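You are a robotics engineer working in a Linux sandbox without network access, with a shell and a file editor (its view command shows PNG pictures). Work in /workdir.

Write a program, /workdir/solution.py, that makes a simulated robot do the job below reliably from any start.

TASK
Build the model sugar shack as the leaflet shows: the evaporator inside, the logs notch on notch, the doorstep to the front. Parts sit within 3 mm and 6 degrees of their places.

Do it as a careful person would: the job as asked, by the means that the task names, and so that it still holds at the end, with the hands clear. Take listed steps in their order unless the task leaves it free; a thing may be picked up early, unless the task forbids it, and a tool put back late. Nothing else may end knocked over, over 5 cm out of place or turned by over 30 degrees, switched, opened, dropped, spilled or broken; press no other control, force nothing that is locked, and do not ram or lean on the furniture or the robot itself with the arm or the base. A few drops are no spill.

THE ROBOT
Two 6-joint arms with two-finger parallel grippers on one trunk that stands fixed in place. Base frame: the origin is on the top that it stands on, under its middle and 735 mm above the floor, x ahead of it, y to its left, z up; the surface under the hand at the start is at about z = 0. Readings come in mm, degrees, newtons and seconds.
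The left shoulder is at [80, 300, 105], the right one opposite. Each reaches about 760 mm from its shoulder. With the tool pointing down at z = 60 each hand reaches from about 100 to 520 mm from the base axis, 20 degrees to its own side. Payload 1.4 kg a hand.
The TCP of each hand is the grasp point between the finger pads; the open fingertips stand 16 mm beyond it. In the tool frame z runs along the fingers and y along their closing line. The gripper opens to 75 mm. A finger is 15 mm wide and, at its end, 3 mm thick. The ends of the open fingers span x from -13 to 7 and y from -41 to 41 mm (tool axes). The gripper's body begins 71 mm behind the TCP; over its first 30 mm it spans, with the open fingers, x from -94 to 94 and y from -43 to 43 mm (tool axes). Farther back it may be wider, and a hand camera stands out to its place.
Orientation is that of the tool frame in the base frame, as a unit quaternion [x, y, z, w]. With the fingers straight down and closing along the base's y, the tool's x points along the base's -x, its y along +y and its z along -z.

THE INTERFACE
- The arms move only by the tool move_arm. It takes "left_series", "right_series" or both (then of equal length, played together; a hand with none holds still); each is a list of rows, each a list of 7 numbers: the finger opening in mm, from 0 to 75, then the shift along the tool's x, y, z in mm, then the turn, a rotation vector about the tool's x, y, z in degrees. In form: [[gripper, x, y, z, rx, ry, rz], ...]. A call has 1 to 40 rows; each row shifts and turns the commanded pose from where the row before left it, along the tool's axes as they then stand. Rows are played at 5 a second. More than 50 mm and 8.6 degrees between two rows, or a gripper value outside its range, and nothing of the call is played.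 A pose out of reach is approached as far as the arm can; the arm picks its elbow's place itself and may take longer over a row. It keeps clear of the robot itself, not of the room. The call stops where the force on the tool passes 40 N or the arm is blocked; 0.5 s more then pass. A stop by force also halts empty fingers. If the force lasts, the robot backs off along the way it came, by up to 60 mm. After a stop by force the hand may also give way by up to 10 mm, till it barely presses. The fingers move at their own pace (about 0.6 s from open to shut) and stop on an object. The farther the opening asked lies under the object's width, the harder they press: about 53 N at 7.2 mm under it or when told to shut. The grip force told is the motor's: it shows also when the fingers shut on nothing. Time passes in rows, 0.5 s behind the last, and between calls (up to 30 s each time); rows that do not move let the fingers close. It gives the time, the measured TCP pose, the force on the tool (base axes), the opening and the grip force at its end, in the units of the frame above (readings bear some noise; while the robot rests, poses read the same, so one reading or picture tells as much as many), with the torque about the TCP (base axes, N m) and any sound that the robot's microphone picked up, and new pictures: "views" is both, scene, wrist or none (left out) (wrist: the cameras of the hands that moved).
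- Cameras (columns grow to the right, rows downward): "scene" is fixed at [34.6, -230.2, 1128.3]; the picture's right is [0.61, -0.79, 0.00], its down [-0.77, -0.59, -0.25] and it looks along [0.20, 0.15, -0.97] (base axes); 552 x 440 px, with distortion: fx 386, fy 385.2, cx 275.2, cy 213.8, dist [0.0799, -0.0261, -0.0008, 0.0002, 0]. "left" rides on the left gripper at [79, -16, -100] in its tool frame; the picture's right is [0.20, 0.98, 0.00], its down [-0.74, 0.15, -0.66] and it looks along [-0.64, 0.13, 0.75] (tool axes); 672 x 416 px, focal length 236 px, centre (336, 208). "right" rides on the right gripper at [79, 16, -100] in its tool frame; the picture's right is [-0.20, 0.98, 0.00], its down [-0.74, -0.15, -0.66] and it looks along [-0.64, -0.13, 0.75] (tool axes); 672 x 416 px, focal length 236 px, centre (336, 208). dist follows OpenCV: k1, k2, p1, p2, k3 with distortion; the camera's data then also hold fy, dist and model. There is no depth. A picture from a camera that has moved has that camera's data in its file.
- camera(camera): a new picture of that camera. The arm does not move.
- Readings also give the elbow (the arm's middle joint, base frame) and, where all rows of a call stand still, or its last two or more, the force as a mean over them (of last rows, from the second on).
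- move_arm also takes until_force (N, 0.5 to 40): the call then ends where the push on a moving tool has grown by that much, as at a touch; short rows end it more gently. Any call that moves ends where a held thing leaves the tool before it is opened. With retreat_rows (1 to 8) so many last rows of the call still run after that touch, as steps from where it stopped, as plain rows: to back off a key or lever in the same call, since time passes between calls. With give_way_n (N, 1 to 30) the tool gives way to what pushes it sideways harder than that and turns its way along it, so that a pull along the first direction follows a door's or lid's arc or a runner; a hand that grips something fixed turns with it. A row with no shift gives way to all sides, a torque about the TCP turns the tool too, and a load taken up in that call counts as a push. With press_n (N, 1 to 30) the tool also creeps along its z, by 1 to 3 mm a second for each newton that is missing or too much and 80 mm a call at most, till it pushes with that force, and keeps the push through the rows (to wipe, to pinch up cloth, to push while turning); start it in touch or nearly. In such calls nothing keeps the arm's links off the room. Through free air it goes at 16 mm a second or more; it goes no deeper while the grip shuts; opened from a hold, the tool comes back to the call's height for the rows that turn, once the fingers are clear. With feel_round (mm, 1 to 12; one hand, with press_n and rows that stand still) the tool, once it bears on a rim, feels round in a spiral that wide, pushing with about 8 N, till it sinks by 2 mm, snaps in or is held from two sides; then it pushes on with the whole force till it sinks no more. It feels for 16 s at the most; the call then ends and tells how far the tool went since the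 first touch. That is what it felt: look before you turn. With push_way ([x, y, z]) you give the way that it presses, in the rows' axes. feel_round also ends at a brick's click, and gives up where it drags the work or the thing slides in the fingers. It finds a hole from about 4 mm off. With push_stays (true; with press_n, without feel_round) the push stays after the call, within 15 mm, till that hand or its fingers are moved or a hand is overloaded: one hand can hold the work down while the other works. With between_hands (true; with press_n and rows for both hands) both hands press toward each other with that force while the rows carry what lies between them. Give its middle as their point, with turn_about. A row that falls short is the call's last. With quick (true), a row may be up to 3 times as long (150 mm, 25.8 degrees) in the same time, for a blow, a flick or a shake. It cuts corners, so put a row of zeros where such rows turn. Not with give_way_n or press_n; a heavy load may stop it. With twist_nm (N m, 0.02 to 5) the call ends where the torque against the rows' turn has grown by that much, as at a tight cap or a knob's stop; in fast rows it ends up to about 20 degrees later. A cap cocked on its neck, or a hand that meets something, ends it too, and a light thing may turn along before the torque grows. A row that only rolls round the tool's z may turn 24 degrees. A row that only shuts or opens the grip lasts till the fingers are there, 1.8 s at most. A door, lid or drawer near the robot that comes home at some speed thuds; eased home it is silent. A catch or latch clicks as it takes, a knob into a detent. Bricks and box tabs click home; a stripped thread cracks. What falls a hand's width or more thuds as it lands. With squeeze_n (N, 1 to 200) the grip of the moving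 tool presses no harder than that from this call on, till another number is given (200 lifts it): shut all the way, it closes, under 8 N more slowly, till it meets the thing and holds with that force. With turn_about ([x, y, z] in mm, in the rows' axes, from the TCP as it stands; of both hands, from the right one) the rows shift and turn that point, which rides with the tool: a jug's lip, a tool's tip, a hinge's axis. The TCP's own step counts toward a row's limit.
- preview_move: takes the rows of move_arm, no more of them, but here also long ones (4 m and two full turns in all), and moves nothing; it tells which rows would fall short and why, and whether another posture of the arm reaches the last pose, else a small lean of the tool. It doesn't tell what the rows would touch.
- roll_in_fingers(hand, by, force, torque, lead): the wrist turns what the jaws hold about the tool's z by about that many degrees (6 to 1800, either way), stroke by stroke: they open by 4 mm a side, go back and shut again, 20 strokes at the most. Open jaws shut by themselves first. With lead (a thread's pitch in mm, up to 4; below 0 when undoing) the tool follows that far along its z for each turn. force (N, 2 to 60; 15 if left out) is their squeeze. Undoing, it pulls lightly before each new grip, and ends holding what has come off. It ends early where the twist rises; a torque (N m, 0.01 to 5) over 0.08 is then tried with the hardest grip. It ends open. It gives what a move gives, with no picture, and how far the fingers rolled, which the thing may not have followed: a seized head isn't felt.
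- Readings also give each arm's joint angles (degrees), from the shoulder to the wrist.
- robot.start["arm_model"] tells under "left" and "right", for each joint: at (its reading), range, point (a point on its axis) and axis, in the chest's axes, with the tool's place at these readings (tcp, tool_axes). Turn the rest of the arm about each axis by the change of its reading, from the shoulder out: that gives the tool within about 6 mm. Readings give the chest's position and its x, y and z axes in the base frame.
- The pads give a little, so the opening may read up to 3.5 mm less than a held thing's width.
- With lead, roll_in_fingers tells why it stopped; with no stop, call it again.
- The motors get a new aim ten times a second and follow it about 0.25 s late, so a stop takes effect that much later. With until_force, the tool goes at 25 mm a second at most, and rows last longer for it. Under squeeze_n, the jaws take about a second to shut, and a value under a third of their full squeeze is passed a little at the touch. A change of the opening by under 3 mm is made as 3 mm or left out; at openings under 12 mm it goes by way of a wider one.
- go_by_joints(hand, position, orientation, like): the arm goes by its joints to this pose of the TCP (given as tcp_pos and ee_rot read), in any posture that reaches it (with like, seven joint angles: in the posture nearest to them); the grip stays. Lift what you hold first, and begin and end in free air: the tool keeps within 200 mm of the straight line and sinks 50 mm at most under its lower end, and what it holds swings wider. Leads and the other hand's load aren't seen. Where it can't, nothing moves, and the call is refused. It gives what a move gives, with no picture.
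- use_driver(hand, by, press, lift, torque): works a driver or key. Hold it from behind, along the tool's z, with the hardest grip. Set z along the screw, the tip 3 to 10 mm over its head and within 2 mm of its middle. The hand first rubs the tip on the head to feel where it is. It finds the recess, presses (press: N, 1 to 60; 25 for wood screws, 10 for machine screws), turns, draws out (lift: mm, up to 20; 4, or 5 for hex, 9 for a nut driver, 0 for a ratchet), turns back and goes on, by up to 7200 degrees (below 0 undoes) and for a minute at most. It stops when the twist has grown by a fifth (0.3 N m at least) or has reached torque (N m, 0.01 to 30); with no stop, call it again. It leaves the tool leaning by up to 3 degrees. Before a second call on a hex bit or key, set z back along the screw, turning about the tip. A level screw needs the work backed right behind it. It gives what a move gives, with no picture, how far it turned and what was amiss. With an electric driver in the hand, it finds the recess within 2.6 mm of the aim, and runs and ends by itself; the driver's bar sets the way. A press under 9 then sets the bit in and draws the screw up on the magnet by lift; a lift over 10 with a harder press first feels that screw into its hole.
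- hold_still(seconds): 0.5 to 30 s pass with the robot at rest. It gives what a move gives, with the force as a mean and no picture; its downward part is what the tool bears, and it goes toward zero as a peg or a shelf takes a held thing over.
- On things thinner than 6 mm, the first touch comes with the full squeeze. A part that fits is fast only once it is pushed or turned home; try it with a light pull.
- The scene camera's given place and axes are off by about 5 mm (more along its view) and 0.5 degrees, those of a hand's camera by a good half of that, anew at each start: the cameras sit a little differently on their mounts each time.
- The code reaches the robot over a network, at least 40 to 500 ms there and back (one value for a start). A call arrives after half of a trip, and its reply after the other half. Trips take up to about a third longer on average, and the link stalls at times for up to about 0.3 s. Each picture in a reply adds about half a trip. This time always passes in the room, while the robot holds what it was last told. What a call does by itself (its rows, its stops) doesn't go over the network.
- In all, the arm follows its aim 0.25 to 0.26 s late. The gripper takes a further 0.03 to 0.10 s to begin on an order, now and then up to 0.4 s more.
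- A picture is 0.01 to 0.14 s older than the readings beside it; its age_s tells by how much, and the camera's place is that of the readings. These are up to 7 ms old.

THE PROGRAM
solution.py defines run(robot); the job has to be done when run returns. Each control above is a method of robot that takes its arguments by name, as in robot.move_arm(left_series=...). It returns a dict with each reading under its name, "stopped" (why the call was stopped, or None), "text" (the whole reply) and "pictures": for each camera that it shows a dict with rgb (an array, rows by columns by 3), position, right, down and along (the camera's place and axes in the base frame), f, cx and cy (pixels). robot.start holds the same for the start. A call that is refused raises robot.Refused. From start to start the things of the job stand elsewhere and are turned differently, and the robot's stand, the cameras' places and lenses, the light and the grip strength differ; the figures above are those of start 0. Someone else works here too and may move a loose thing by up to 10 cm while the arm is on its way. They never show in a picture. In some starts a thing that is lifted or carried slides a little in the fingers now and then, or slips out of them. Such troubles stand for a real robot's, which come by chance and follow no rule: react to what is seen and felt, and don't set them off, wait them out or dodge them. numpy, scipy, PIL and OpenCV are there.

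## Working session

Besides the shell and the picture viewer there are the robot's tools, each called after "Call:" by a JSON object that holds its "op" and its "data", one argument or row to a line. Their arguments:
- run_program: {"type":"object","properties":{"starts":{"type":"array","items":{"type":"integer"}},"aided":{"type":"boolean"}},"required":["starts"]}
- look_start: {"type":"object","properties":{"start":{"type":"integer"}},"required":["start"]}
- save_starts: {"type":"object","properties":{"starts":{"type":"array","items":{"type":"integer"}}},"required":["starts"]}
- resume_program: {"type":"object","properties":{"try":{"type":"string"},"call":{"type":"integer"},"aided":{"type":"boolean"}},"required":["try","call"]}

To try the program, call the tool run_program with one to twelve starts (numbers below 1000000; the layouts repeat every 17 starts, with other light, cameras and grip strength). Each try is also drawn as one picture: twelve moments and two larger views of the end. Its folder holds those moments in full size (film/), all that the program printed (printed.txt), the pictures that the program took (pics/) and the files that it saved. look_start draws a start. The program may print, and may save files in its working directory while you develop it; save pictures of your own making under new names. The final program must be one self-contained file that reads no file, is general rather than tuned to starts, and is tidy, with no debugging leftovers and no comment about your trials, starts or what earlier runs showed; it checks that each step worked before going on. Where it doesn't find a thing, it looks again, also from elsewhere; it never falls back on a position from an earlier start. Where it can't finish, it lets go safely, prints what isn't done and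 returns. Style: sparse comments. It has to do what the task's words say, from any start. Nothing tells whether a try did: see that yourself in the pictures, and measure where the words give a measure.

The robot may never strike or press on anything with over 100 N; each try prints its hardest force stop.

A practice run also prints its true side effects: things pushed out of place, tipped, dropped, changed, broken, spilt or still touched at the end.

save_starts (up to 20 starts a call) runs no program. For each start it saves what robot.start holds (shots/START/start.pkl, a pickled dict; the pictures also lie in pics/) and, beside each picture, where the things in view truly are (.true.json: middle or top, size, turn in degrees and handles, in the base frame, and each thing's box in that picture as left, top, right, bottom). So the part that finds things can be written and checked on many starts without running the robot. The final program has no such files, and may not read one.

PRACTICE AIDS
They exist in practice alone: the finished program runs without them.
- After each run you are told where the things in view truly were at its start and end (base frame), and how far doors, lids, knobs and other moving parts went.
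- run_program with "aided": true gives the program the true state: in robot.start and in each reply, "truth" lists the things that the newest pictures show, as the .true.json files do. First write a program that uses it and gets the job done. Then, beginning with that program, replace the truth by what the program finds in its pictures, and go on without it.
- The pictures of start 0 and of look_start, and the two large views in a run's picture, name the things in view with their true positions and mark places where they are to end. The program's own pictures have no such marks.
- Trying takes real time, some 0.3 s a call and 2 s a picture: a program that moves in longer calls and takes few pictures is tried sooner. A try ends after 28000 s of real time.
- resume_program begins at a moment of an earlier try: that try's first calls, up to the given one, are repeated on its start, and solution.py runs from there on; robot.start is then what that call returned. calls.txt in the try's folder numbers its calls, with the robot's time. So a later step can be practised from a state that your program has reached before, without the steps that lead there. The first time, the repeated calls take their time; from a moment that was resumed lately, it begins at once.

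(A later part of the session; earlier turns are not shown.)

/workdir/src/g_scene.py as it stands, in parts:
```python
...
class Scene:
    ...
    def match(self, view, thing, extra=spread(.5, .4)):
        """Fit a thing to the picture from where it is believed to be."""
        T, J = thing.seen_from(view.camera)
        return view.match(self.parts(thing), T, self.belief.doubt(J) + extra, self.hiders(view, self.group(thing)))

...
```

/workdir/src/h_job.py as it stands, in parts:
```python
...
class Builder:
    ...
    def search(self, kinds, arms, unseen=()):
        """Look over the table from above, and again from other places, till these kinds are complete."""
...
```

Call:
{"op": "run_program", "data": {
  "starts": [34,36,37,38,40,41,42,43,44,45,46,50],
  "aided": true
}}

```text
start 34: the program ran to its end; ended at 1108 s after 821 calls; force stops 0; side effects: none; picture: runs/026_start34/film.png
truly, at the start (base frame, mm): model base middle [340.0, 75.0, 15.0], turned -1.0 degrees; short log middle [295.0, 372.0, 9.0], turned -8.0 degrees; short log middle [504.0, 378.0, 9.0], turned 0.0 degrees; long log middle [177.0, 240.0, 9.0], turned -96.0 degrees; long log middle [304.0, 263.0, 9.0], turned 99.0 degrees; short log middle [327.0, 424.0, 9.0], turned 5.0 degrees; short log middle [468.0, 413.0, 9.0], turned 1.0 degrees; long log middle [353.0, 251.0, 9.0], turned -91.0 degrees; long log middle [419.0, 262.0, 9.0], turned -85.0 degrees; short log middle [268.0, 489.0, 9.0], turned 1.0 degrees; short log middle [511.0, 493.0, 9.0], turned 8.0 degrees; long log middle [461.0, 248.0, 9.0], turned -90.0 degrees; long log middle [503.0, 225.0, 9.0], turned -90.0 degrees; gable middle [489.0, -298.0, 24.0], turned -165.0 degrees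; gable middle [484.0, -405.0, 24.0], turned 77.0 degrees; red roof middle [410.0, -110.0, 33.0], turned -5.0 degrees
truly, at the end (base frame, mm): model base middle [340.0, 75.0, 15.0], turned -1.0 degrees; short log middle [295.0, 372.0, 9.0], turned -9.0 degrees; short log middle [504.0, 378.0, 9.0], turned 0.0 degrees; long log middle [345.0, 110.0, 40.0], turned -1.0 degrees; long log middle [304.0, 263.0, 9.0], turned 99.0 degrees; short log middle [393.0, 415.0, 9.0], turned -56.0 degrees; short log middle [398.0, 75.0, 31.0], turned -91.0 degrees; long log middle [343.0, 41.0, 40.0], turned 179.0 degrees; long log middle [418.0, 262.0, 9.0], turned -87.0 degrees; short log middle [290.0, 77.0, 31.0], turned -91.0 degrees; short log middle [511.0, 493.0, 9.0], turned 8.0 degrees; long log middle [454.0, 223.0, 9.0], turned -102.0 degrees; long log middle [503.0, 225.0, 9.0], turned -90.0 degrees; gable middle [489.0, -298.0, 24.0], turned 15.0 degrees; gable middle [486.0, -405.0, 24.0], turned 77.0 degrees; red roof middle [411.0, -110.0, 33.0], turned -5.0 degrees
the right arm stopped: fake slip
the right arm stopped: fake slip
the left arm stopped: fake slip
the left arm stopped: fake slip
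the left arm stopped: fake slip
the right arm stopped: fake slip
the right arm stopped: fake slip
the right arm stopped: fake slip
the right arm stopped: fake slip
the left arm stopped: fake slip
the right arm stopped: fake slip
The sugar shack is built.
true offsets 6:0,3,-1 7:2,4,-1 8:1,2,0
t1108 calls 813 pics 131

start 36: the program ran to its end; ended at 1955 s after 1135 calls; force stops 0; side effects: none; picture: runs/026_start36/film.png
truly, at the start (base frame, mm): model base middle [379.0, 136.0, 15.0], turned 90.0 degrees; short log middle [251.0, 457.0, 9.0], turned -6.0 degrees; short log middle [460.0, 465.0, 9.0], turned 0.0 degrees; long log middle [198.0, 348.0, 9.0], turned -72.0 degrees; long log middle [274.0, 339.0, 9.0], turned -106.0 degrees; short log middle [293.0, 514.0, 9.0], turned -13.0 degrees; short log middle [501.0, 518.0, 9.0], turned 11.0 degrees; long log middle [353.0, 364.0, 9.0], turned -86.0 degrees; long log middle [404.0, 366.0, 9.0], turned -87.0 degrees; short log middle [325.0, 593.0, 9.0], turned 13.0 degrees; short log middle [510.0, 579.0, 9.0], turned -18.0 degrees; long log middle [449.0, 346.0, 9.0], turned -84.0 degrees; long log middle [501.0, 349.0, 9.0], turned -88.0 degrees; gable middle [449.0, -260.0, 24.0], turned 83.0 degrees; gable middle [301.0, -305.0, 24.0], turned 134.0 degrees; red roof middle [452.0, -103.0, 33.0], turned 97.0 degrees
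truly, at the end (base frame, mm): model base middle [379.0, 136.0, 15.0], turned 90.0 degrees; short log middle [250.0, 457.0, 9.0], turned -6.0 degrees; short log middle [460.0, 465.0, 9.0], turned 0.0 degrees; long log middle [413.0, 142.0, 40.0], turned 91.0 degrees; long log middle [345.0, 141.0, 40.0], turned 90.0 degrees; short log middle [379.0, 195.0, 31.0], turned 0.0 degrees; short log middle [501.0, 518.0, 9.0], turned 11.0 degrees; long log middle [380.0, 364.0, 9.0], turned -88.0 degrees; long log middle [404.0, 366.0, 9.0], turned -87.0 degrees; short log middle [379.0, 87.0, 31.0], turned 0.0 degrees; short log middle [510.0, 579.0, 9.0], turned -18.0 degrees; long log middle [449.0, 346.0, 9.0], turned -84.0 degrees; long log middle [501.0, 349.0, 9.0], turned -88.0 degrees; gable middle [454.0, -256.0, 24.0], turned 77.0 degrees; gable middle [301.0, -304.0, 24.0], turned 134.0 degrees; red roof middle [452.0, -103.0, 33.0], turned 97.0 degrees
the left arm stopped: fake slip
the left arm stopped: fake slip
the left arm stopped: fake slip
the left arm stopped: fake slip
the long log is not where it was
the left arm stopped: fake slip
the left arm stopped: fake slip
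the right arm stopped: fake slip
no hand can bring the gable to its place
no hand can bring the gable to its place
no hand can bring the gable to its place
no hand can bring the gable to its place
no hand can bring the gable to its place
no hand can bring the gable to its place
no hand can bring the gable to its place
no hand can bring the gable to its place
no hand can bring the gable to its place
no hand can bring the gable to its place
no hand can bring the gable to its place
no hand can bring the gable to its place
no hand can bring the gable to its place
FAILED gable
the right arm stopped: fake slip
the right arm stopped: fake slip
the right arm stopped: fake slip
the left arm stopped: fake slip
the right arm stopped: fake slip
the chimney cannot be put down as it is held
the right arm stopped: it fell short
the chimney cannot be put down as it is held
the right arm stopped: it fell short
the chimney cannot be put down as it is held
no chimney is to be found
the chimney is not where it was
The sugar shack is built.
true offsets 7:3,-4,-1 8:2,-2,0
t1955 calls 1126 pics 204

start 37: the program ran to its end; ended at 1720 s after 1041 calls; force stops 0; side effects: none; picture: runs/026_start37/film.png
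truly, at the start (base frame, mm): model base middle [363.0, 77.0, 15.0], turned -7.0 degrees; short log middle [398.0, 404.0, 9.0], turned 1.0 degrees; long log middle [176.0, 252.0, 9.0], turned -100.0 degrees; long log middle [266.0, 309.0, 9.0], turned -88.0 degrees; short log middle [258.0, 454.0, 9.0], turned -14.0 degrees; short log middle [448.0, 469.0, 9.0], turned -8.0 degrees; long log middle [310.0, 299.0, 9.0], turned -93.0 degrees; long log middle [375.0, 291.0, 9.0], turned -89.0 degrees; short log middle [202.0, 527.0, 9.0], turned 15.0 degrees; short log middle [483.0, 536.0, 9.0], turned 23.0 degrees; long log middle [424.0, 301.0, 9.0], turned -92.0 degrees; long log middle [469.0, 295.0, 9.0], turned -91.0 degrees; gable middle [249.0, -335.0, 24.0], turned -37.0 degrees; gable middle [27.0, -157.0, 24.0], turned 129.0 degrees; red roof middle [367.0, -120.0, 33.0], turned -90.0 degrees; white cupola middle [103.0, 51.0, 15.0], turned 130.0 degrees
truly, at the end (base frame, mm): model base middle [363.0, 77.0, 15.0], turned -7.0 degrees; short log middle [183.0, 370.0, 9.0], turned 14.0 degrees; short log middle [398.0, 404.0, 9.0], turned 1.0 degrees; long log middle [175.0, 253.0, 9.0], turned -100.0 degrees; long log middle [371.0, 109.0, 40.0], turned 173.0 degrees; short log middle [313.0, 82.0, 31.0], turned 83.0 degrees; short log middle [459.0, 441.0, 9.0], turned -13.0 degrees; long log middle [315.0, 299.0, 9.0], turned -92.0 degrees; long log middle [362.0, 43.0, 40.0], turned 173.0 degrees; short log middle [420.0, 70.0, 31.0], turned -97.0 degrees; short log middle [483.0, 536.0, 9.0], turned 23.0 degrees; long log middle [424.0, 301.0, 9.0], turned -92.0 degrees; long log middle [469.0, 295.0, 9.0], turned -91.0 degrees; gable middle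 [249.0, -334.0, 24.0], turned 143.0 degrees; gable middle [28.0, -159.0, 24.0], turned -51.0 degrees; red roof middle [366.0, -120.0, 33.0], turned -90.0 degrees
the right arm stopped: fake slip
the left arm stopped: fake slip
no hand can bring the evaporator to its place
no hand can bring the evaporator to its place
no hand can bring the evaporator to its place
no hand can bring the evaporator to its place
no hand can bring the evaporator to its place
no hand can bring the evaporator to its place
no hand can bring the evaporator to its place
no hand can bring the evaporator to its place
no hand can bring the evaporator to its place
no hand can bring the evaporator to its place
no hand can bring the evaporator to its place
no hand can bring the evaporator to its place
no hand can bring the evaporator to its place
FAILED evaporator
the left arm stopped: fake slip
the left arm stopped: fake slip
the left arm stopped: fake slip
the left arm stopped: fake slip
the right arm stopped: fake slip
the right arm stopped: fake slip
the right arm stopped: fake slip
the left arm stopped: fake slip
the right arm stopped: fake slip
the right arm stopped: fake slip
the chimney cannot be put down as it is held
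The sugar shack is built.
true offsets 6:3,-2,-1 7:2,2,-1
t1720 calls 1026 pics 177

start 38: the program ran to its end; ended at 1370 s after 850 calls; force stops 0; side effects: none; picture: runs/026_start38/film.png
truly, at the start (base frame, mm): model base middle [245.0, -76.0, 15.0], turned 46.0 degrees; short log middle [304.0, 273.0, 9.0], turned 2.0 degrees; short log middle [572.0, 269.0, 9.0], turned -1.0 degrees; long log middle [215.0, 170.0, 9.0], turned -60.0 degrees; long log middle [321.0, 163.0, 9.0], turned -91.0 degrees; short log middle [302.0, 322.0, 9.0], turned -6.0 degrees; short log middle [432.0, 261.0, 9.0], turned 4.0 degrees; long log middle [363.0, 148.0, 9.0], turned -90.0 degrees; long log middle [411.0, 143.0, 9.0], turned -95.0 degrees; short log middle [448.0, 322.0, 9.0], turned 4.0 degrees; short log middle [373.0, 379.0, 9.0], turned 2.0 degrees; long log middle [467.0, 138.0, 9.0], turned -92.0 degrees; long log middle [515.0, 156.0, 9.0], turned -91.0 degrees; gable middle [533.0, -485.0, 24.0], turned 78.0 degrees; gable middle [357.0, -449.0, 24.0], turned -4.0 degrees; red roof middle [449.0, -303.0, 33.0], turned -89.0 degrees
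truly, at the end (base frame, mm): model base middle [245.0, -75.0, 15.0], turned 46.0 degrees; short log middle [304.0, 274.0, 9.0], turned 2.0 degrees; short log middle [572.0, 269.0, 9.0], turned -1.0 degrees; long log middle [215.0, 170.0, 9.0], turned -60.0 degrees; long log middle [321.0, 163.0, 9.0], turned -91.0 degrees; short log middle [302.0, 322.0, 9.0], turned -6.0 degrees; short log middle [285.0, -33.0, 31.0], turned -44.0 degrees; long log middle [272.0, -96.0, 40.0], turned 46.0 degrees; long log middle [411.0, 143.0, 9.0], turned -95.0 degrees; short log middle [210.0, -112.0, 31.0], turned -43.0 degrees; short log middle [373.0, 379.0, 9.0], turned 2.0 degrees; long log middle [223.0, -49.0, 40.0], turned -133.0 degrees; long log middle [515.0, 156.0, 9.0], turned -91.0 degrees; gable middle [535.0, -488.0, 24.0], turned 78.0 degrees; gable middle [357.0, -448.0, 24.0], turned 176.0 degrees; red roof middle [441.0, -305.0, 33.0], turned 89.0 degrees
the right arm stopped: fake slip
the right arm stopped: fake slip
the evaporator does not go into its place
the left arm stopped: fake slip
the left arm stopped: fake slip
the right arm stopped: fake slip
the right arm stopped: fake slip
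the right arm stopped: fake slip
the right arm stopped: fake slip
the right arm stopped: fake slip
the right arm stopped: fake slip
The sugar shack is built.
true offsets 6:3,1,-1 7:2,-1,-1 8:-6,5,0
t1370 calls 839 pics 130

start 40: the program ran to its end; ended at 3194 s after 1823 calls; force stops 0; side effects: none; picture: runs/026_start40/film.png
truly, at the start (base frame, mm): model base middle [375.0, 58.0, 15.0], turned 4.0 degrees; short log middle [266.0, 410.0, 9.0], turned -3.0 degrees; short log middle [534.0, 414.0, 9.0], turned 11.0 degrees; long log middle [229.0, 306.0, 9.0], turned -72.0 degrees; long log middle [297.0, 287.0, 9.0], turned -95.0 degrees; short log middle [280.0, 471.0, 9.0], turned 2.0 degrees; short log middle [408.0, 426.0, 9.0], turned 4.0 degrees; long log middle [341.0, 265.0, 9.0], turned -92.0 degrees; long log middle [395.0, 305.0, 9.0], turned -94.0 degrees; short log middle [232.0, 538.0, 9.0], turned -15.0 degrees; short log middle [427.0, 515.0, 9.0], turned -25.0 degrees; long log middle [458.0, 296.0, 9.0], turned -78.0 degrees; long log middle [510.0, 298.0, 9.0], turned -90.0 degrees; gable middle [236.0, -373.0, 24.0], turned -107.0 degrees; gable middle [524.0, -382.0, 24.0], turned -69.0 degrees; red roof middle [441.0, -120.0, 33.0], turned -86.0 degrees
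truly, at the end (base frame, mm): model base middle [375.0, 58.0, 15.0], turned 4.0 degrees; short log middle [364.0, 313.0, 22.0], turned -15.0 degrees; short log middle [433.0, 63.0, 31.0], turned -86.0 degrees; long log middle [229.0, 306.0, 9.0], turned -72.0 degrees; long log middle [377.0, 93.0, 40.0], turned 4.0 degrees; short log middle [280.0, 471.0, 9.0], turned 2.0 degrees; short log middle [325.0, 55.0, 31.0], turned -86.0 degrees; long log middle [341.0, 265.0, 9.0], turned -92.0 degrees; long log middle [395.0, 305.0, 9.0], turned -94.0 degrees; short log middle [232.0, 538.0, 9.0], turned -15.0 degrees; short log middle [427.0, 515.0, 9.0], turned -25.0 degrees; long log middle [458.0, 296.0, 9.0], turned -78.0 degrees; long log middle [382.0, 26.0, 40.0], turned 4.0 degrees; gable middle [235.0, -375.0, 24.0], turned -107.0 degrees; gable middle [524.0, -383.0, 24.0], turned 111.0 degrees; red roof middle [442.0, -120.0, 33.0], turned -86.0 degrees
the door has left its place
no hand can bring the door to its place
no hand can bring the door to its place
no hand can bring the door to its place
no hand can bring the door to its place
no hand can bring the door to its place
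no hand can bring the door to its place
no hand can bring the door to its place
no hand can bring the door to its place
no hand can bring the door to its place
no hand can bring the door to its place
no hand can bring the door to its place
no hand can bring the door to its place
no hand can bring the door to its place
FAILED door
the right arm stopped: fake slip
the left arm stopped: fake slip
the left arm stopped: fake slip
the left arm stopped: fake slip
the left arm stopped: fake slip
the right arm stopped: fake slip
the gable cannot be put down as it is held
the right arm stopped: fake slip
the right arm stopped: fake slip
the right arm stopped: fake slip
the right arm stopped: fake slip
the right arm stopped: fake slip
the chimney is not where it was
FAILED chimney
The sugar shack is built.
true offsets 6:0,3,-1
t3194 calls 1815 pics 444

start 41: the program ran to its end; ended at 1335 s after 830 calls; force stops 0; side effects: none; picture: runs/026_start41/film.png
truly, at the start (base frame, mm): model base middle [304.0, 21.0, 15.0], turned -33.0 degrees; short log middle [204.0, 368.0, 9.0], turned 4.0 degrees; short log middle [536.0, 373.0, 9.0], turned 8.0 degrees; long log middle [194.0, 260.0, 9.0], turned -109.0 degrees; long log middle [283.0, 237.0, 9.0], turned -84.0 degrees; short log middle [334.0, 393.0, 9.0], turned 6.0 degrees; short log middle [469.0, 423.0, 9.0], turned 1.0 degrees; long log middle [366.0, 251.0, 9.0], turned -81.0 degrees; long log middle [422.0, 263.0, 9.0], turned -93.0 degrees; short log middle [271.0, 471.0, 9.0], turned -146.0 degrees; short log middle [409.0, 515.0, 9.0], turned -153.0 degrees; long log middle [467.0, 255.0, 9.0], turned -94.0 degrees; long log middle [526.0, 209.0, 9.0], turned -87.0 degrees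; gable middle [422.0, -433.0, 24.0], turned 65.0 degrees; gable middle [657.0, -413.0, 24.0], turned 38.0 degrees; red roof middle [454.0, -214.0, 33.0], turned -103.0 degrees
truly, at the end (base frame, mm): model base middle [304.0, 21.0, 15.0], turned -33.0 degrees; short log middle [204.0, 368.0, 9.0], turned 4.0 degrees; short log middle [536.0, 373.0, 9.0], turned 8.0 degrees; long log middle [324.0, 47.0, 40.0], turned 147.0 degrees; long log middle [283.0, 237.0, 9.0], turned -84.0 degrees; short log middle [352.0, -11.0, 31.0], turned 57.0 degrees; short log middle [470.0, 425.0, 9.0], turned 1.0 degrees; long log middle [366.0, 251.0, 9.0], turned -81.0 degrees; long log middle [289.0, -11.0, 40.0], turned -33.0 degrees; short log middle [271.0, 474.0, 9.0], turned -146.0 degrees; short log middle [261.0, 47.0, 31.0], turned -123.0 degrees; long log middle [459.0, 237.0, 9.0], turned -88.0 degrees; long log middle [526.0, 209.0, 9.0], turned -87.0 degrees; gable middle [424.0, -433.0, 24.0], turned 64.0 degrees; gable middle [657.0, -414.0, 24.0], turned 38.0 degrees; red roof middle [453.0, -212.0, 33.0], turned -104.0 degrees
the right arm stopped: fake slip
the right arm stopped: fake slip
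the left arm stopped: fake slip
the left arm stopped: fake slip
the left arm stopped: fake slip
the right arm stopped: fake slip
the right arm stopped: fake slip
the right arm stopped: fake slip
the left arm stopped: fake slip
the right arm stopped: fake slip
the right arm stopped: fake slip
The sugar shack is built.
true offsets 6:0,3,-1 7:-2,1,0 8:-2,2,0 9:1,-2,0
t1335 calls 820 pics 137

start 42: the program ran to its end; ended at 1329 s after 916 calls; force stops 0; side effects: none; picture: runs/026_start42/film.png
truly, at the start (base frame, mm): model base middle [260.0, 20.0, 15.0], turned 107.0 degrees; short log middle [328.0, 364.0, 9.0], turned 179.0 degrees; short log middle [458.0, 375.0, 9.0], turned 6.0 degrees; long log middle [197.0, 246.0, 9.0], turned -125.0 degrees; long log middle [275.0, 248.0, 9.0], turned -93.0 degrees; short log middle [265.0, 412.0, 9.0], turned -1.0 degrees; short log middle [450.0, 429.0, 9.0], turned -1.0 degrees; long log middle [378.0, 256.0, 9.0], turned -90.0 degrees; long log middle [424.0, 246.0, 9.0], turned -92.0 degrees; short log middle [308.0, 482.0, 9.0], turned 35.0 degrees; short log middle [430.0, 492.0, 9.0], turned 1.0 degrees; long log middle [472.0, 241.0, 9.0], turned -91.0 degrees; long log middle [518.0, 238.0, 9.0], turned -93.0 degrees; gable middle [576.0, -327.0, 24.0], turned 166.0 degrees; gable middle [376.0, -417.0, 24.0], turned -39.0 degrees; red roof middle [460.0, -197.0, 33.0], turned -98.0 degrees
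truly, at the end (base frame, mm): model base middle [259.0, 21.0, 15.0], turned 107.0 degrees; short log middle [328.0, 364.0, 9.0], turned 179.0 degrees; short log middle [273.0, -26.0, 31.0], turned -163.0 degrees; long log middle [197.0, 246.0, 9.0], turned -125.0 degrees; long log middle [275.0, 248.0, 9.0], turned -93.0 degrees; short log middle [265.0, 412.0, 9.0], turned -1.0 degrees; short log middle [450.0, 429.0, 9.0], turned -1.0 degrees; long log middle [225.0, 15.0, 40.0], turned -73.0 degrees; long log middle [424.0, 246.0, 9.0], turned -92.0 degrees; short log middle [242.0, 77.0, 31.0], turned -163.0 degrees; short log middle [430.0, 492.0, 9.0], turned 1.0 degrees; long log middle [290.0, 36.0, 40.0], turned -73.0 degrees; long log middle [518.0, 238.0, 9.0], turned -93.0 degrees; gable middle [577.0, -326.0, 24.0], turned 167.0 degrees; gable middle [375.0, -417.0, 24.0], turned -39.0 degrees; red roof middle [459.0, -196.0, 33.0], turned -98.0 degrees
the right arm stopped: fake slip
the left arm stopped: fake slip
the left arm stopped: fake slip
the left arm stopped: fake slip
the right arm stopped: fake slip
the right arm stopped: fake slip
the right arm stopped: fake slip
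the left arm stopped: fake slip
the right arm stopped: fake slip
the right arm stopped: fake slip
The sugar shack is built.
true offsets 6:1,2,0
t1329 calls 906 pics 156

start 43: the program ran to its end; ended at 1704 s after 986 calls; force stops 0; side effects: none; picture: runs/026_start43/film.png
truly, at the start (base frame, mm): model base middle [335.0, -40.0, 15.0], turned 176.0 degrees; short log middle [210.0, 334.0, 9.0], turned 17.0 degrees; short log middle [458.0, 373.0, 9.0], turned 5.0 degrees; long log middle [202.0, 163.0, 9.0], turned -58.0 degrees; long log middle [298.0, 250.0, 9.0], turned -89.0 degrees; short log middle [274.0, 387.0, 9.0], turned -1.0 degrees; short log middle [441.0, 420.0, 9.0], turned 7.0 degrees; long log middle [374.0, 236.0, 9.0], turned -89.0 degrees; long log middle [423.0, 258.0, 9.0], turned -88.0 degrees; short log middle [259.0, 499.0, 9.0], turned 169.0 degrees; short log middle [446.0, 496.0, 9.0], turned 18.0 degrees; long log middle [469.0, 258.0, 9.0], turned -96.0 degrees; long log middle [531.0, 218.0, 9.0], turned -89.0 degrees; gable middle [232.0, -404.0, 24.0], turned 78.0 degrees; gable middle [603.0, -323.0, 24.0], turned 165.0 degrees; red roof middle [455.0, -225.0, 33.0], turned -79.0 degrees
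truly, at the end (base frame, mm): model base middle [335.0, -40.0, 15.0], turned 176.0 degrees; short log middle [210.0, 334.0, 9.0], turned 17.0 degrees; short log middle [460.0, 373.0, 9.0], turned 5.0 degrees; long log middle [202.0, 160.0, 9.0], turned -58.0 degrees; long log middle [329.0, -74.0, 40.0], turned -4.0 degrees; short log middle [274.0, 387.0, 9.0], turned -1.0 degrees; short log middle [385.0, -43.0, 31.0], turned -93.0 degrees; long log middle [332.0, -6.0, 40.0], turned 176.0 degrees; long log middle [423.0, 258.0, 9.0], turned -88.0 degrees; short log middle [277.0, -37.0, 31.0], turned 86.0 degrees; short log middle [446.0, 496.0, 9.0], turned 18.0 degrees; long log middle [461.0, 230.0, 9.0], turned -87.0 degrees; long log middle [531.0, 218.0, 9.0], turned -89.0 degrees; gable middle [603.0, -323.0, 24.0], turned 165.0 degrees; red roof middle [455.0, -225.0, 33.0], turned -79.0 degrees; white cupola middle [318.0, 103.0, 15.0], turned -52.0 degrees
the right arm stopped: fake slip
the right arm stopped: fake slip
the left arm stopped: fake slip
the left arm stopped: fake slip
the left arm stopped: fake slip
the left arm stopped: fake slip
the right arm stopped: stopped in row 1 (right hand): the held thing left the tool; the commanded pose is now the measured one
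no hand can bring the gable to its place
no hand can bring the gable to its place
no hand can bring the gable to its place
no hand can bring the gable to its place
no hand can bring the gable to its place
no hand can bring the gable to its place
no hand can bring the gable to its place
no hand can bring the gable to its place
no hand can bring the gable to its place
no hand can bring the gable to its place
no hand can bring the gable to its place
no hand can bring the gable to its place
no hand can bring the gable to its place
no hand can bring the gable to its place
FAILED gable
the right arm stopped: fake slip
the right arm stopped: fake slip
the left arm stopped: fake slip
the right arm stopped: fake slip
the right arm stopped: fake slip
The sugar shack is built.
true offsets 
t1704 calls 978 pics 159

start 44: the program ran to its end; ended at 1352 s after 850 calls; force stops 0; side effects: none; picture: runs/026_start44/film.png
truly, at the start (base frame, mm): model base middle [312.0, 46.0, 15.0], turned -162.0 degrees; short log middle [263.0, 354.0, 9.0], turned 8.0 degrees; short log middle [435.0, 374.0, 9.0], turned -4.0 degrees; long log middle [192.0, 242.0, 9.0], turned -99.0 degrees; long log middle [312.0, 245.0, 9.0], turned -86.0 degrees; short log middle [272.0, 411.0, 9.0], turned 18.0 degrees; short log middle [464.0, 424.0, 9.0], turned -5.0 degrees; long log middle [367.0, 256.0, 9.0], turned -88.0 degrees; long log middle [407.0, 261.0, 9.0], turned -87.0 degrees; short log middle [274.0, 492.0, 9.0], turned -5.0 degrees; short log middle [475.0, 470.0, 9.0], turned 3.0 degrees; long log middle [463.0, 248.0, 9.0], turned -90.0 degrees; long log middle [526.0, 198.0, 9.0], turned -96.0 degrees; gable middle [564.0, -385.0, 24.0], turned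 -177.0 degrees; gable middle [203.0, -367.0, 24.0], turned -14.0 degrees; red roof middle [418.0, -170.0, 33.0], turned 103.0 degrees
truly, at the end (base frame, mm): model base middle [312.0, 46.0, 15.0], turned -162.0 degrees; short log middle [257.0, 28.0, 31.0], turned -72.0 degrees; long log middle [192.0, 242.0, 9.0], turned -99.0 degrees; short log middle [343.0, 430.0, 9.0], turned 18.0 degrees; short log middle [464.0, 424.0, 9.0], turned -5.0 degrees; long log middle [318.0, 12.0, 40.0], turned -162.0 degrees; long log middle [299.0, 77.0, 40.0], turned 18.0 degrees; short log middle [359.0, 61.0, 31.0], turned -73.0 degrees; long log middle [463.0, 248.0, 9.0], turned -90.0 degrees; long log middle [526.0, 198.0, 9.0], turned -96.0 degrees; gable middle [564.0, -386.0, 24.0], turned 3.0 degrees; gable middle [203.0, -366.0, 24.0], turned 167.0 degrees; red roof middle [417.0, -169.0, 33.0], turned 103.0 degrees; white cupola middle [518.0, -19.0, 15.0], turned -87.0 degrees; model evaporator middle [380.0, -337.0, 28.0], turned -82.0 degrees; blue model door middle [299.0, 99.0, 42.0], turned -162.0 degrees
the left arm stopped: fake slip
the right arm stopped: fake slip
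no hand can bring the evaporator to its place
no hand can bring the evaporator to its place
no hand can bring the evaporator to its place
no hand can bring the evaporator to its place
no hand can bring the evaporator to its place
no hand can bring the evaporator to its place
no hand can bring the evaporator to its place
no hand can bring the evaporator to its place
no hand can bring the evaporator to its place
no hand can bring the evaporator to its place
no hand can bring the evaporator to its place
no hand can bring the evaporator to its place
no hand can bring the evaporator to its place
FAILED evaporator
the left arm stopped: fake slip
the left arm stopped: fake slip
the left arm stopped: fake slip
the left arm stopped: fake slip
the right arm stopped: it fell short
the right arm stopped: fake slip
the gable is not where it was
the right arm stopped: fake slip
the right arm stopped: fake slip
the right arm stopped: fake slip
the right arm stopped: fake slip
the right arm stopped: fake slip
The sugar shack is built.
true offsets 6:2,-2,0 7:-1,-3,0 8:2,-2,0
t1352 calls 841 pics 139

start 45: the program ran to its end; ended at 1429 s after 933 calls; force stops 0; side effects: none; picture: runs/026_start45/film.png
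truly, at the start (base frame, mm): model base middle [345.0, 69.0, 15.0], turned -99.0 degrees; short log middle [284.0, 415.0, 9.0], turned 3.0 degrees; short log middle [461.0, 427.0, 9.0], turned -3.0 degrees; long log middle [160.0, 313.0, 9.0], turned -78.0 degrees; long log middle [263.0, 303.0, 9.0], turned -93.0 degrees; short log middle [277.0, 471.0, 9.0], turned 9.0 degrees; short log middle [435.0, 469.0, 9.0], turned 5.0 degrees; long log middle [314.0, 282.0, 9.0], turned -80.0 degrees; long log middle [362.0, 298.0, 9.0], turned -90.0 degrees; short log middle [232.0, 554.0, 9.0], turned 8.0 degrees; short log middle [423.0, 548.0, 9.0], turned -12.0 degrees; long log middle [410.0, 285.0, 9.0], turned -90.0 degrees; long log middle [459.0, 286.0, 9.0], turned -96.0 degrees; gable middle [394.0, -341.0, 24.0], turned 176.0 degrees; gable middle [142.0, -101.0, 24.0], turned -5.0 degrees; red roof middle [414.0, -143.0, 33.0], turned -88.0 degrees
truly, at the end (base frame, mm): model base middle [349.0, 75.0, 15.0], turned -98.0 degrees; short log middle [284.0, 415.0, 9.0], turned 3.0 degrees; short log middle [340.0, 18.0, 31.0], turned -8.0 degrees; long log middle [160.0, 313.0, 9.0], turned -78.0 degrees; long log middle [143.0, 116.0, 9.0], turned 85.0 degrees; short log middle [277.0, 471.0, 9.0], turned 9.0 degrees; short log middle [356.0, 125.0, 31.0], turned -8.0 degrees; long log middle [315.0, 75.0, 40.0], turned 82.0 degrees; long log middle [382.0, 67.0, 40.0], turned -98.0 degrees; short log middle [232.0, 554.0, 9.0], turned 8.0 degrees; short log middle [423.0, 548.0, 9.0], turned -12.0 degrees; long log middle [398.0, 334.0, 9.0], turned -90.0 degrees; long log middle [459.0, 287.0, 9.0], turned -96.0 degrees; gable middle [403.0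, -335.0, 24.0], turned -2.0 degrees; gable middle [148.0, -98.0, 24.0], turned -4.0 degrees; red roof middle [419.0, -137.0, 33.0], turned -88.0 degrees
the left arm stopped: fake slip
the right arm stopped: fake slip
the left arm stopped: fake slip
the left arm stopped: fake slip
the left arm stopped: fake slip
the left arm stopped: fake slip
the long log does not lie as planned
the long log is not where it was
the right arm stopped: fake slip
the right arm stopped: fake slip
the right arm stopped: fake slip
the right arm stopped: fake slip
the left arm stopped: fake slip
the right arm stopped: fake slip
The sugar shack is built.
true offsets 6:-2,-1,-1 8:1,-2,0 9:-1,-3,-1
t1429 calls 925 pics 149

start 46: the program ran to its end; ended at 1146 s after 759 calls; force stops 0; side effects: none; picture: runs/026_start46/film.png
truly, at the start (base frame, mm): model base middle [384.0, 86.0, 15.0], turned -90.0 degrees; short log middle [274.0, 423.0, 9.0], turned -4.0 degrees; short log middle [530.0, 414.0, 9.0], turned 5.0 degrees; long log middle [162.0, 269.0, 9.0], turned -75.0 degrees; long log middle [278.0, 303.0, 9.0], turned -73.0 degrees; short log middle [272.0, 475.0, 9.0], turned 5.0 degrees; short log middle [402.0, 441.0, 9.0], turned 17.0 degrees; long log middle [364.0, 293.0, 9.0], turned -101.0 degrees; long log middle [412.0, 298.0, 9.0], turned -90.0 degrees; short log middle [245.0, 543.0, 9.0], turned -21.0 degrees; short log middle [383.0, 553.0, 9.0], turned 37.0 degrees; long log middle [463.0, 306.0, 9.0], turned -90.0 degrees; long log middle [509.0, 303.0, 9.0], turned -92.0 degrees; gable middle [321.0, -364.0, 24.0], turned 13.0 degrees; gable middle [660.0, -297.0, 24.0], turned -7.0 degrees; red roof middle [441.0, -140.0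, 33.0], turned -84.0 degrees
truly, at the end (base frame, mm): model base middle [384.0, 86.0, 15.0], turned -90.0 degrees; short log middle [274.0, 423.0, 9.0], turned -4.0 degrees; short log middle [530.0, 414.0, 9.0], turned 5.0 degrees; long log middle [162.0, 269.0, 9.0], turned -75.0 degrees; long log middle [278.0, 303.0, 9.0], turned -73.0 degrees; short log middle [272.0, 475.0, 9.0], turned 5.0 degrees; short log middle [402.0, 441.0, 9.0], turned 17.0 degrees; long log middle [364.0, 293.0, 9.0], turned -101.0 degrees; long log middle [412.0, 298.0, 9.0], turned -90.0 degrees; short log middle [263.0, -57.0, 9.0], turned 111.0 degrees; short log middle [383.0, 553.0, 9.0], turned 37.0 degrees; long log middle [463.0, 306.0, 9.0], turned -90.0 degrees; long log middle [509.0, 303.0, 9.0], turned -92.0 degrees; gable middle [321.0, -364.0, 24.0], turned 13.0 degrees; gable middle [660.0, -297.0, 24.0], turned -7.0 degrees; red roof middle [441.0, -140.0, 33.0], turned -84.0 degrees
the left arm stopped: fake slip
the left arm stopped: fake slip
no evaporator is to be found
FAILED evaporator
the left arm stopped: fake slip
the left arm stopped: it fell short
the short log does not go into its place
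the short log does not go into its place
FAILED short log
Not in place: short log, short log, long log, long log, gable, gable, roof, cupola, barrel, chimney
true offsets 2:-1,0,3
t1146 calls 757 pics 167

start 50: the program ran to its end; ended at 1248 s after 856 calls; force stops 0; side effects: none; picture: runs/026_start50/film.png
truly, at the start (base frame, mm): model base middle [240.0, 65.0, 15.0], turned -19.0 degrees; short log middle [238.0, 419.0, 9.0], turned -6.0 degrees; short log middle [439.0, 417.0, 9.0], turned -9.0 degrees; long log middle [202.0, 300.0, 9.0], turned -77.0 degrees; long log middle [291.0, 285.0, 9.0], turned -97.0 degrees; short log middle [323.0, 469.0, 9.0], turned 7.0 degrees; short log middle [475.0, 475.0, 9.0], turned 2.0 degrees; long log middle [363.0, 284.0, 9.0], turned -98.0 degrees; long log middle [424.0, 302.0, 9.0], turned -89.0 degrees; short log middle [255.0, 533.0, 9.0], turned 20.0 degrees; short log middle [555.0, 536.0, 9.0], turned -18.0 degrees; long log middle [460.0, 293.0, 9.0], turned -89.0 degrees; long log middle [498.0, 255.0, 9.0], turned -91.0 degrees; gable middle [268.0, -291.0, 24.0], turned -96.0 degrees; gable middle [335.0, -414.0, 24.0], turned 95.0 degrees; red roof middle [457.0, -36.0, 33.0], turned -93.0 degrees
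truly, at the end (base frame, mm): model base middle [240.0, 65.0, 15.0], turned -19.0 degrees; short log middle [274.0, 383.0, 9.0], turned -20.0 degrees; short log middle [193.0, 82.0, 31.0], turned -108.0 degrees; long log middle [202.0, 300.0, 9.0], turned -77.0 degrees; long log middle [233.0, 32.0, 40.0], turned 161.0 degrees; short log middle [323.0, 469.0, 9.0], turned 7.0 degrees; short log middle [475.0, 475.0, 9.0], turned 2.0 degrees; long log middle [363.0, 284.0, 9.0], turned -98.0 degrees; long log middle [434.0, 246.0, 9.0], turned -74.0 degrees; short log middle [295.0, 46.0, 31.0], turned 71.0 degrees; short log middle [555.0, 536.0, 9.0], turned -18.0 degrees; long log middle [460.0, 293.0, 9.0], turned -89.0 degrees; long log middle [254.0, 96.0, 40.0], turned -19.0 degrees; gable middle [267.0, -290.0, 24.0], turned -97.0 degrees; gable middle [333.0, -412.0, 24.0], turned 94.0 degrees; red roof middle [455.0, -36.0, 33.0], turned -94.0 degrees
the right arm stopped: fake slip
the left arm stopped: fake slip
the left arm stopped: fake slip
the right arm stopped: fake slip
the right arm stopped: fake slip
the right arm stopped: fake slip
no hand can bring the cupola to its place
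no hand can bring the cupola to its place
no hand can bring the cupola to its place
no hand can bring the cupola to its place
no hand can bring the cupola to its place
no hand can bring the cupola to its place
no hand can bring the cupola to its place
no hand can bring the cupola to its place
no hand can bring the cupola to its place
no hand can bring the cupola to its place
no hand can bring the cupola to its place
no hand can bring the cupola to its place
no hand can bring the cupola to its place
no hand can bring the cupola to its place
FAILED cupola
the right arm stopped: fake slip
the right arm stopped: fake slip
the chimney is not where it was
the chimney is not where it was
The sugar shack is built.
true offsets 6:-1,5,0 7:0,3,-1
t1248 calls 849 pics 154
```

```bash
cd /workdir && cat > t72.py <<'E'
import re,glob,sys
for d in sorted(glob.glob('runs/%s*'%sys.argv[1])):
    print('==',d[5:]);cur=None;c0=0;call=0
    for l in open(d+'/trace.txt'):
        w=l.split();m=re.search(r'call (\d+)',l)
        if m: call=int(m[1])
        if 'FAKEDROP' in l: m=re.match(r' FAKEDROP (.*) (lift|travel|seat) \[(.*)\]',l);cur=[m[1],m[2],'z'+m[3].split()[2]];c0=call
        elif 'left the tool' in l and 'TROUBLE' in l: cur=['REAL'];c0=call
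        elif cur is not None:
            if 'odd truth' in l and cur[0].split()[-1] in l: cur.append('T%s/z%s'%(w[-1],re.search(r'([\d.]+)\]',l)[1]))
            if l.startswith('       new'): cur.append('new:'+w[1][:3]+('P' if 'perched' in l else ''))
            if ' PLAN' in l and 'spot None' not in l: cur.append('*')
            if 'Traceback' in l: cur.append('CRASH')
            if l.startswith('RESULT'):
                if w[-1]=='False' or call-c0>90 or any(x[0]=='T' and float(x[1:].split('/')[0])>40 for x in cur[3:]) or any('P' in x for x in cur): print('  ',w[-1],call-c0,' '.join(cur)[:170])
                cur=None
E
python3 t72.py 026
```

```text
== 026_start34
   True 98 door travel z139. new:doo *
   True 67 short log travel z81. T107/z9.0 new:sho T121/z9.0 T1/z43.0
   True 64 long log travel z96. new:lonP T9/z21.0 T9/z43.0 T1/z93.0 T1/z50.0 T1/z41.0
== 026_start36
   True 125 long log lift z43. new:lon new:lon T1/z9.0 * T81/z32.0 T45/z30.0 T34/z9.0 T1/z56.0
   True 58 long log travel z119. new:lonP T9/z20.0 T9/z43.0 T1/z50.0 T1/z40.0
   False 21 gable lift z48. new:gab
   True 291 chimney lift z64. new:chi * *
== 026_start37
   True 237 door travel z95. new:doo * new:doo *
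   False 15 evaporator travel z129. new:eva new:eva new:eva
   True 76 short log lift z36. new:sho new:shoP
   True 63 short log travel z106. new:sho new:shoP T34/z9.0
   True 45 gable lift z52. T67/z416.0
   True 131 chimney lift z106. *
== 026_start38
   True 95 door travel z94. new:doo *
   True 153 evaporator seat z59.
== 026_start40
   False 63 door travel z86. new:doo
   True 159 short log lift z28. T57/z419.0 T39/z242.0 T45/z305.0 T53/z311.0 T51/z258.0 T61/z275.0 T33/z239.0 T52/z243.0 T56/z419.0 T41/z200.0 T35/z216.0 T56/z199.0 T46/z202.0 T34/z21
   True 83 short log travel z88. T133/z25.0 new:shoP new:shoP T1/z31.0
   True 73 long log lift z41. new:lon new:lonP T124/z36.0 T1/z63.0
   True 177 long log seat z62. T56/z418.0 T56/z418.0 T29/z198.0 T45/z226.0 T57/z231.0 T33/z187.0 T44/z229.0 T45/z208.0 T56/z420.0 T12/z182.0 T25/z227.0 T42/z250.0 T60/z249.0 T49/z233
   True 243 gable lift z51. T54/z408.0 T50/z209.0 T42/z248.0 T58/z234.0 T52/z209.0 T45/z259.0 T28/z224.0 T59/z254.0 T55/z411.0 T43/z191.0 T42/z202.0 T44/z192.0 T63/z218.0 T56/z212.0 
   True 187 cupola lift z48. new:cup new:doo
   True 203 barrel travel z123. new:bar new:doo *
   False 313 chimney travel z173. new:chi new:doo * new:doo
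== 026_start41
   True 111 evaporator travel z148. new:eva *
   True 48 roof lift z76. T57/z423.0 T1/z37.0 T1/z53.0
   True 59 cupola lift z34. T54/z408.0 new:sho
== 026_start42
   True 138 short log travel z77. new:shoP T63/z18.0 new:shoP * T55/z41.0 T25/z33.0 T19/z9.0 * T15/z32.0 T5/z30.0 T7/z9.0 T6/z32.0 T6/z51.0 T6/z40.0 T5/z32.0
   True 92 chimney lift z106.
== 026_start43
   True 99 door travel z129. new:doo *
   True 122 REAL new:lon *
   True 91 barrel travel z148. new:bar *
== 026_start44
   False 30 evaporator travel z203. new:eva
   True 56 short log travel z93. new:sho T172/z9.0 T2/z30.0 T2/z53.0 T2/z42.0 T2/z32.0
   True 63 long log travel z105. new:lonP new:lonP T152/z9.0 T159/z9.0 T9/z21.0 T9/z50.0 T1/z40.0
   True 66 long log lift z43. new:lon T106/z9.0 T1/z93.0 T1/z51.0 T1/z40.0
== 026_start45
   True 56 short log travel z130. new:shoP T146/z23.0 new:shoP T20/z9.0 T144/z44.0 T174/z52.0 T174/z41.0 T174/z32.0
   True 41 short log seat z45. new:lon T67/z428.0 T1/z31.0
   True 60 long log travel z100. new:lon T11/z9.0 new:lonP
   True 189 long log travel z128. T91/z17.0 T7/z9.0 new:lonP * T89/z40.0 T54/z32.0 T55/z9.0 * T55/z32.0 T20/z30.0 T59/z9.0 * * T1/z95.0 T1/z50.0 T1/z41.0
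== 026_start46
   False 313 evaporator travel z86. new:eva new:eva
   False 294 short log seat z73. T31/z446.0 new:chi T27/z56.0 T27/z33.0 T1/z31.0 T1/z36.0 T1/z34.0 T1/z43.0 T1/z40.0 T1/z53.0 T1/z33.0
== 026_start50
   True 248 chimney travel z103. new:chi * new:chi * *
```

```bash
cd /workdir && ls && cat cfg.py && wc -l src/*.py && awk 'length>120 {print FILENAME": "FNR}' src/*.py
```

```text
R.pkl
T5.txt
__pycache__
acc.pkl
all.py
all.txt
an1.py
an2.py
an3.py
an4.py
an5.py
an6.py
an7.py
ba.py
base004.pkl
build.py
cal.py
cfg.py
chain0.py
chi.pkl
col.pkl
col0.py
crops.py
dev.py
drops.py
e1.py
e2.py
e3.py
ed.py
ev.py
fing.py
geo.py
kin.py
lib.py
lst.py
lt.py
meas.py
meas006.pkl
meas2.py
mock.py
mocktest.py
mont.py
old_geom.py
old_vision.py
pics
plantest.py
plot.py
puttest.py
replay.py
rerun.py
rl.py
roll.npy
roll.pkl
roll2.pkl
roof.pkl
runs
shots
sm.py
sn.py
snap.py
solution.py
spy.py
src
src_016
src_022
src_023
src_025
srv.py
start0
t1.py
t10.py
t11.py
t12.py
t2.py
t20.py
t3.py
t30.py
t31.py
t32.py
t33.py
t34.py
t35.py
t36.py
t37.py
t38.py
t39.py
t4.py
t40.py
t41.py
t42.py
t43.py
t44.py
t45.py
t46.py
t47.py
t48.py
t49.py
t5.py
t50.py
t51.py
t52.py
t53.py
t54.py
t55.py
t56.py
t57.py
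t58.py
t59.py
t6.py
t60.py
t61.py
t62.py
t63.py
t64.py
t65.py
t66.py
t67.py
t68.py
t69.py
t7.py
t70.py
t71.py
t72.py
t8.py
t9.py
tr.py
trace.py
train.py
tune.py
view
x006.pkl
x_dev.py
x_dither.py
x_id.py
x_id2.py
x_id3.py
x_prev.py
x_prev2.py
x_survey.py
DROPS='short'
CAP=2300
   206 src/a_geom.py
   196 src/b_parts.py
    30 src/c0_colour.py
   360 src/c1_vision.py
    78 src/d_belief.py
   319 src/e_arm.py
   192 src/f_plan.py
   364 src/g_scene.py
   404 src/h_job.py
  2149 total
src/a_geom.py: 162
src/b_parts.py: 40
src/c1_vision.py: 132
src/c1_vision.py: 244
src/c1_vision.py: 300
src/e_arm.py: 133
src/e_arm.py: 156
src/e_arm.py: 206
src/g_scene.py: 183
src/g_scene.py: 253
src/g_scene.py: 323
src/h_job.py: 298
src/h_job.py: 348
```

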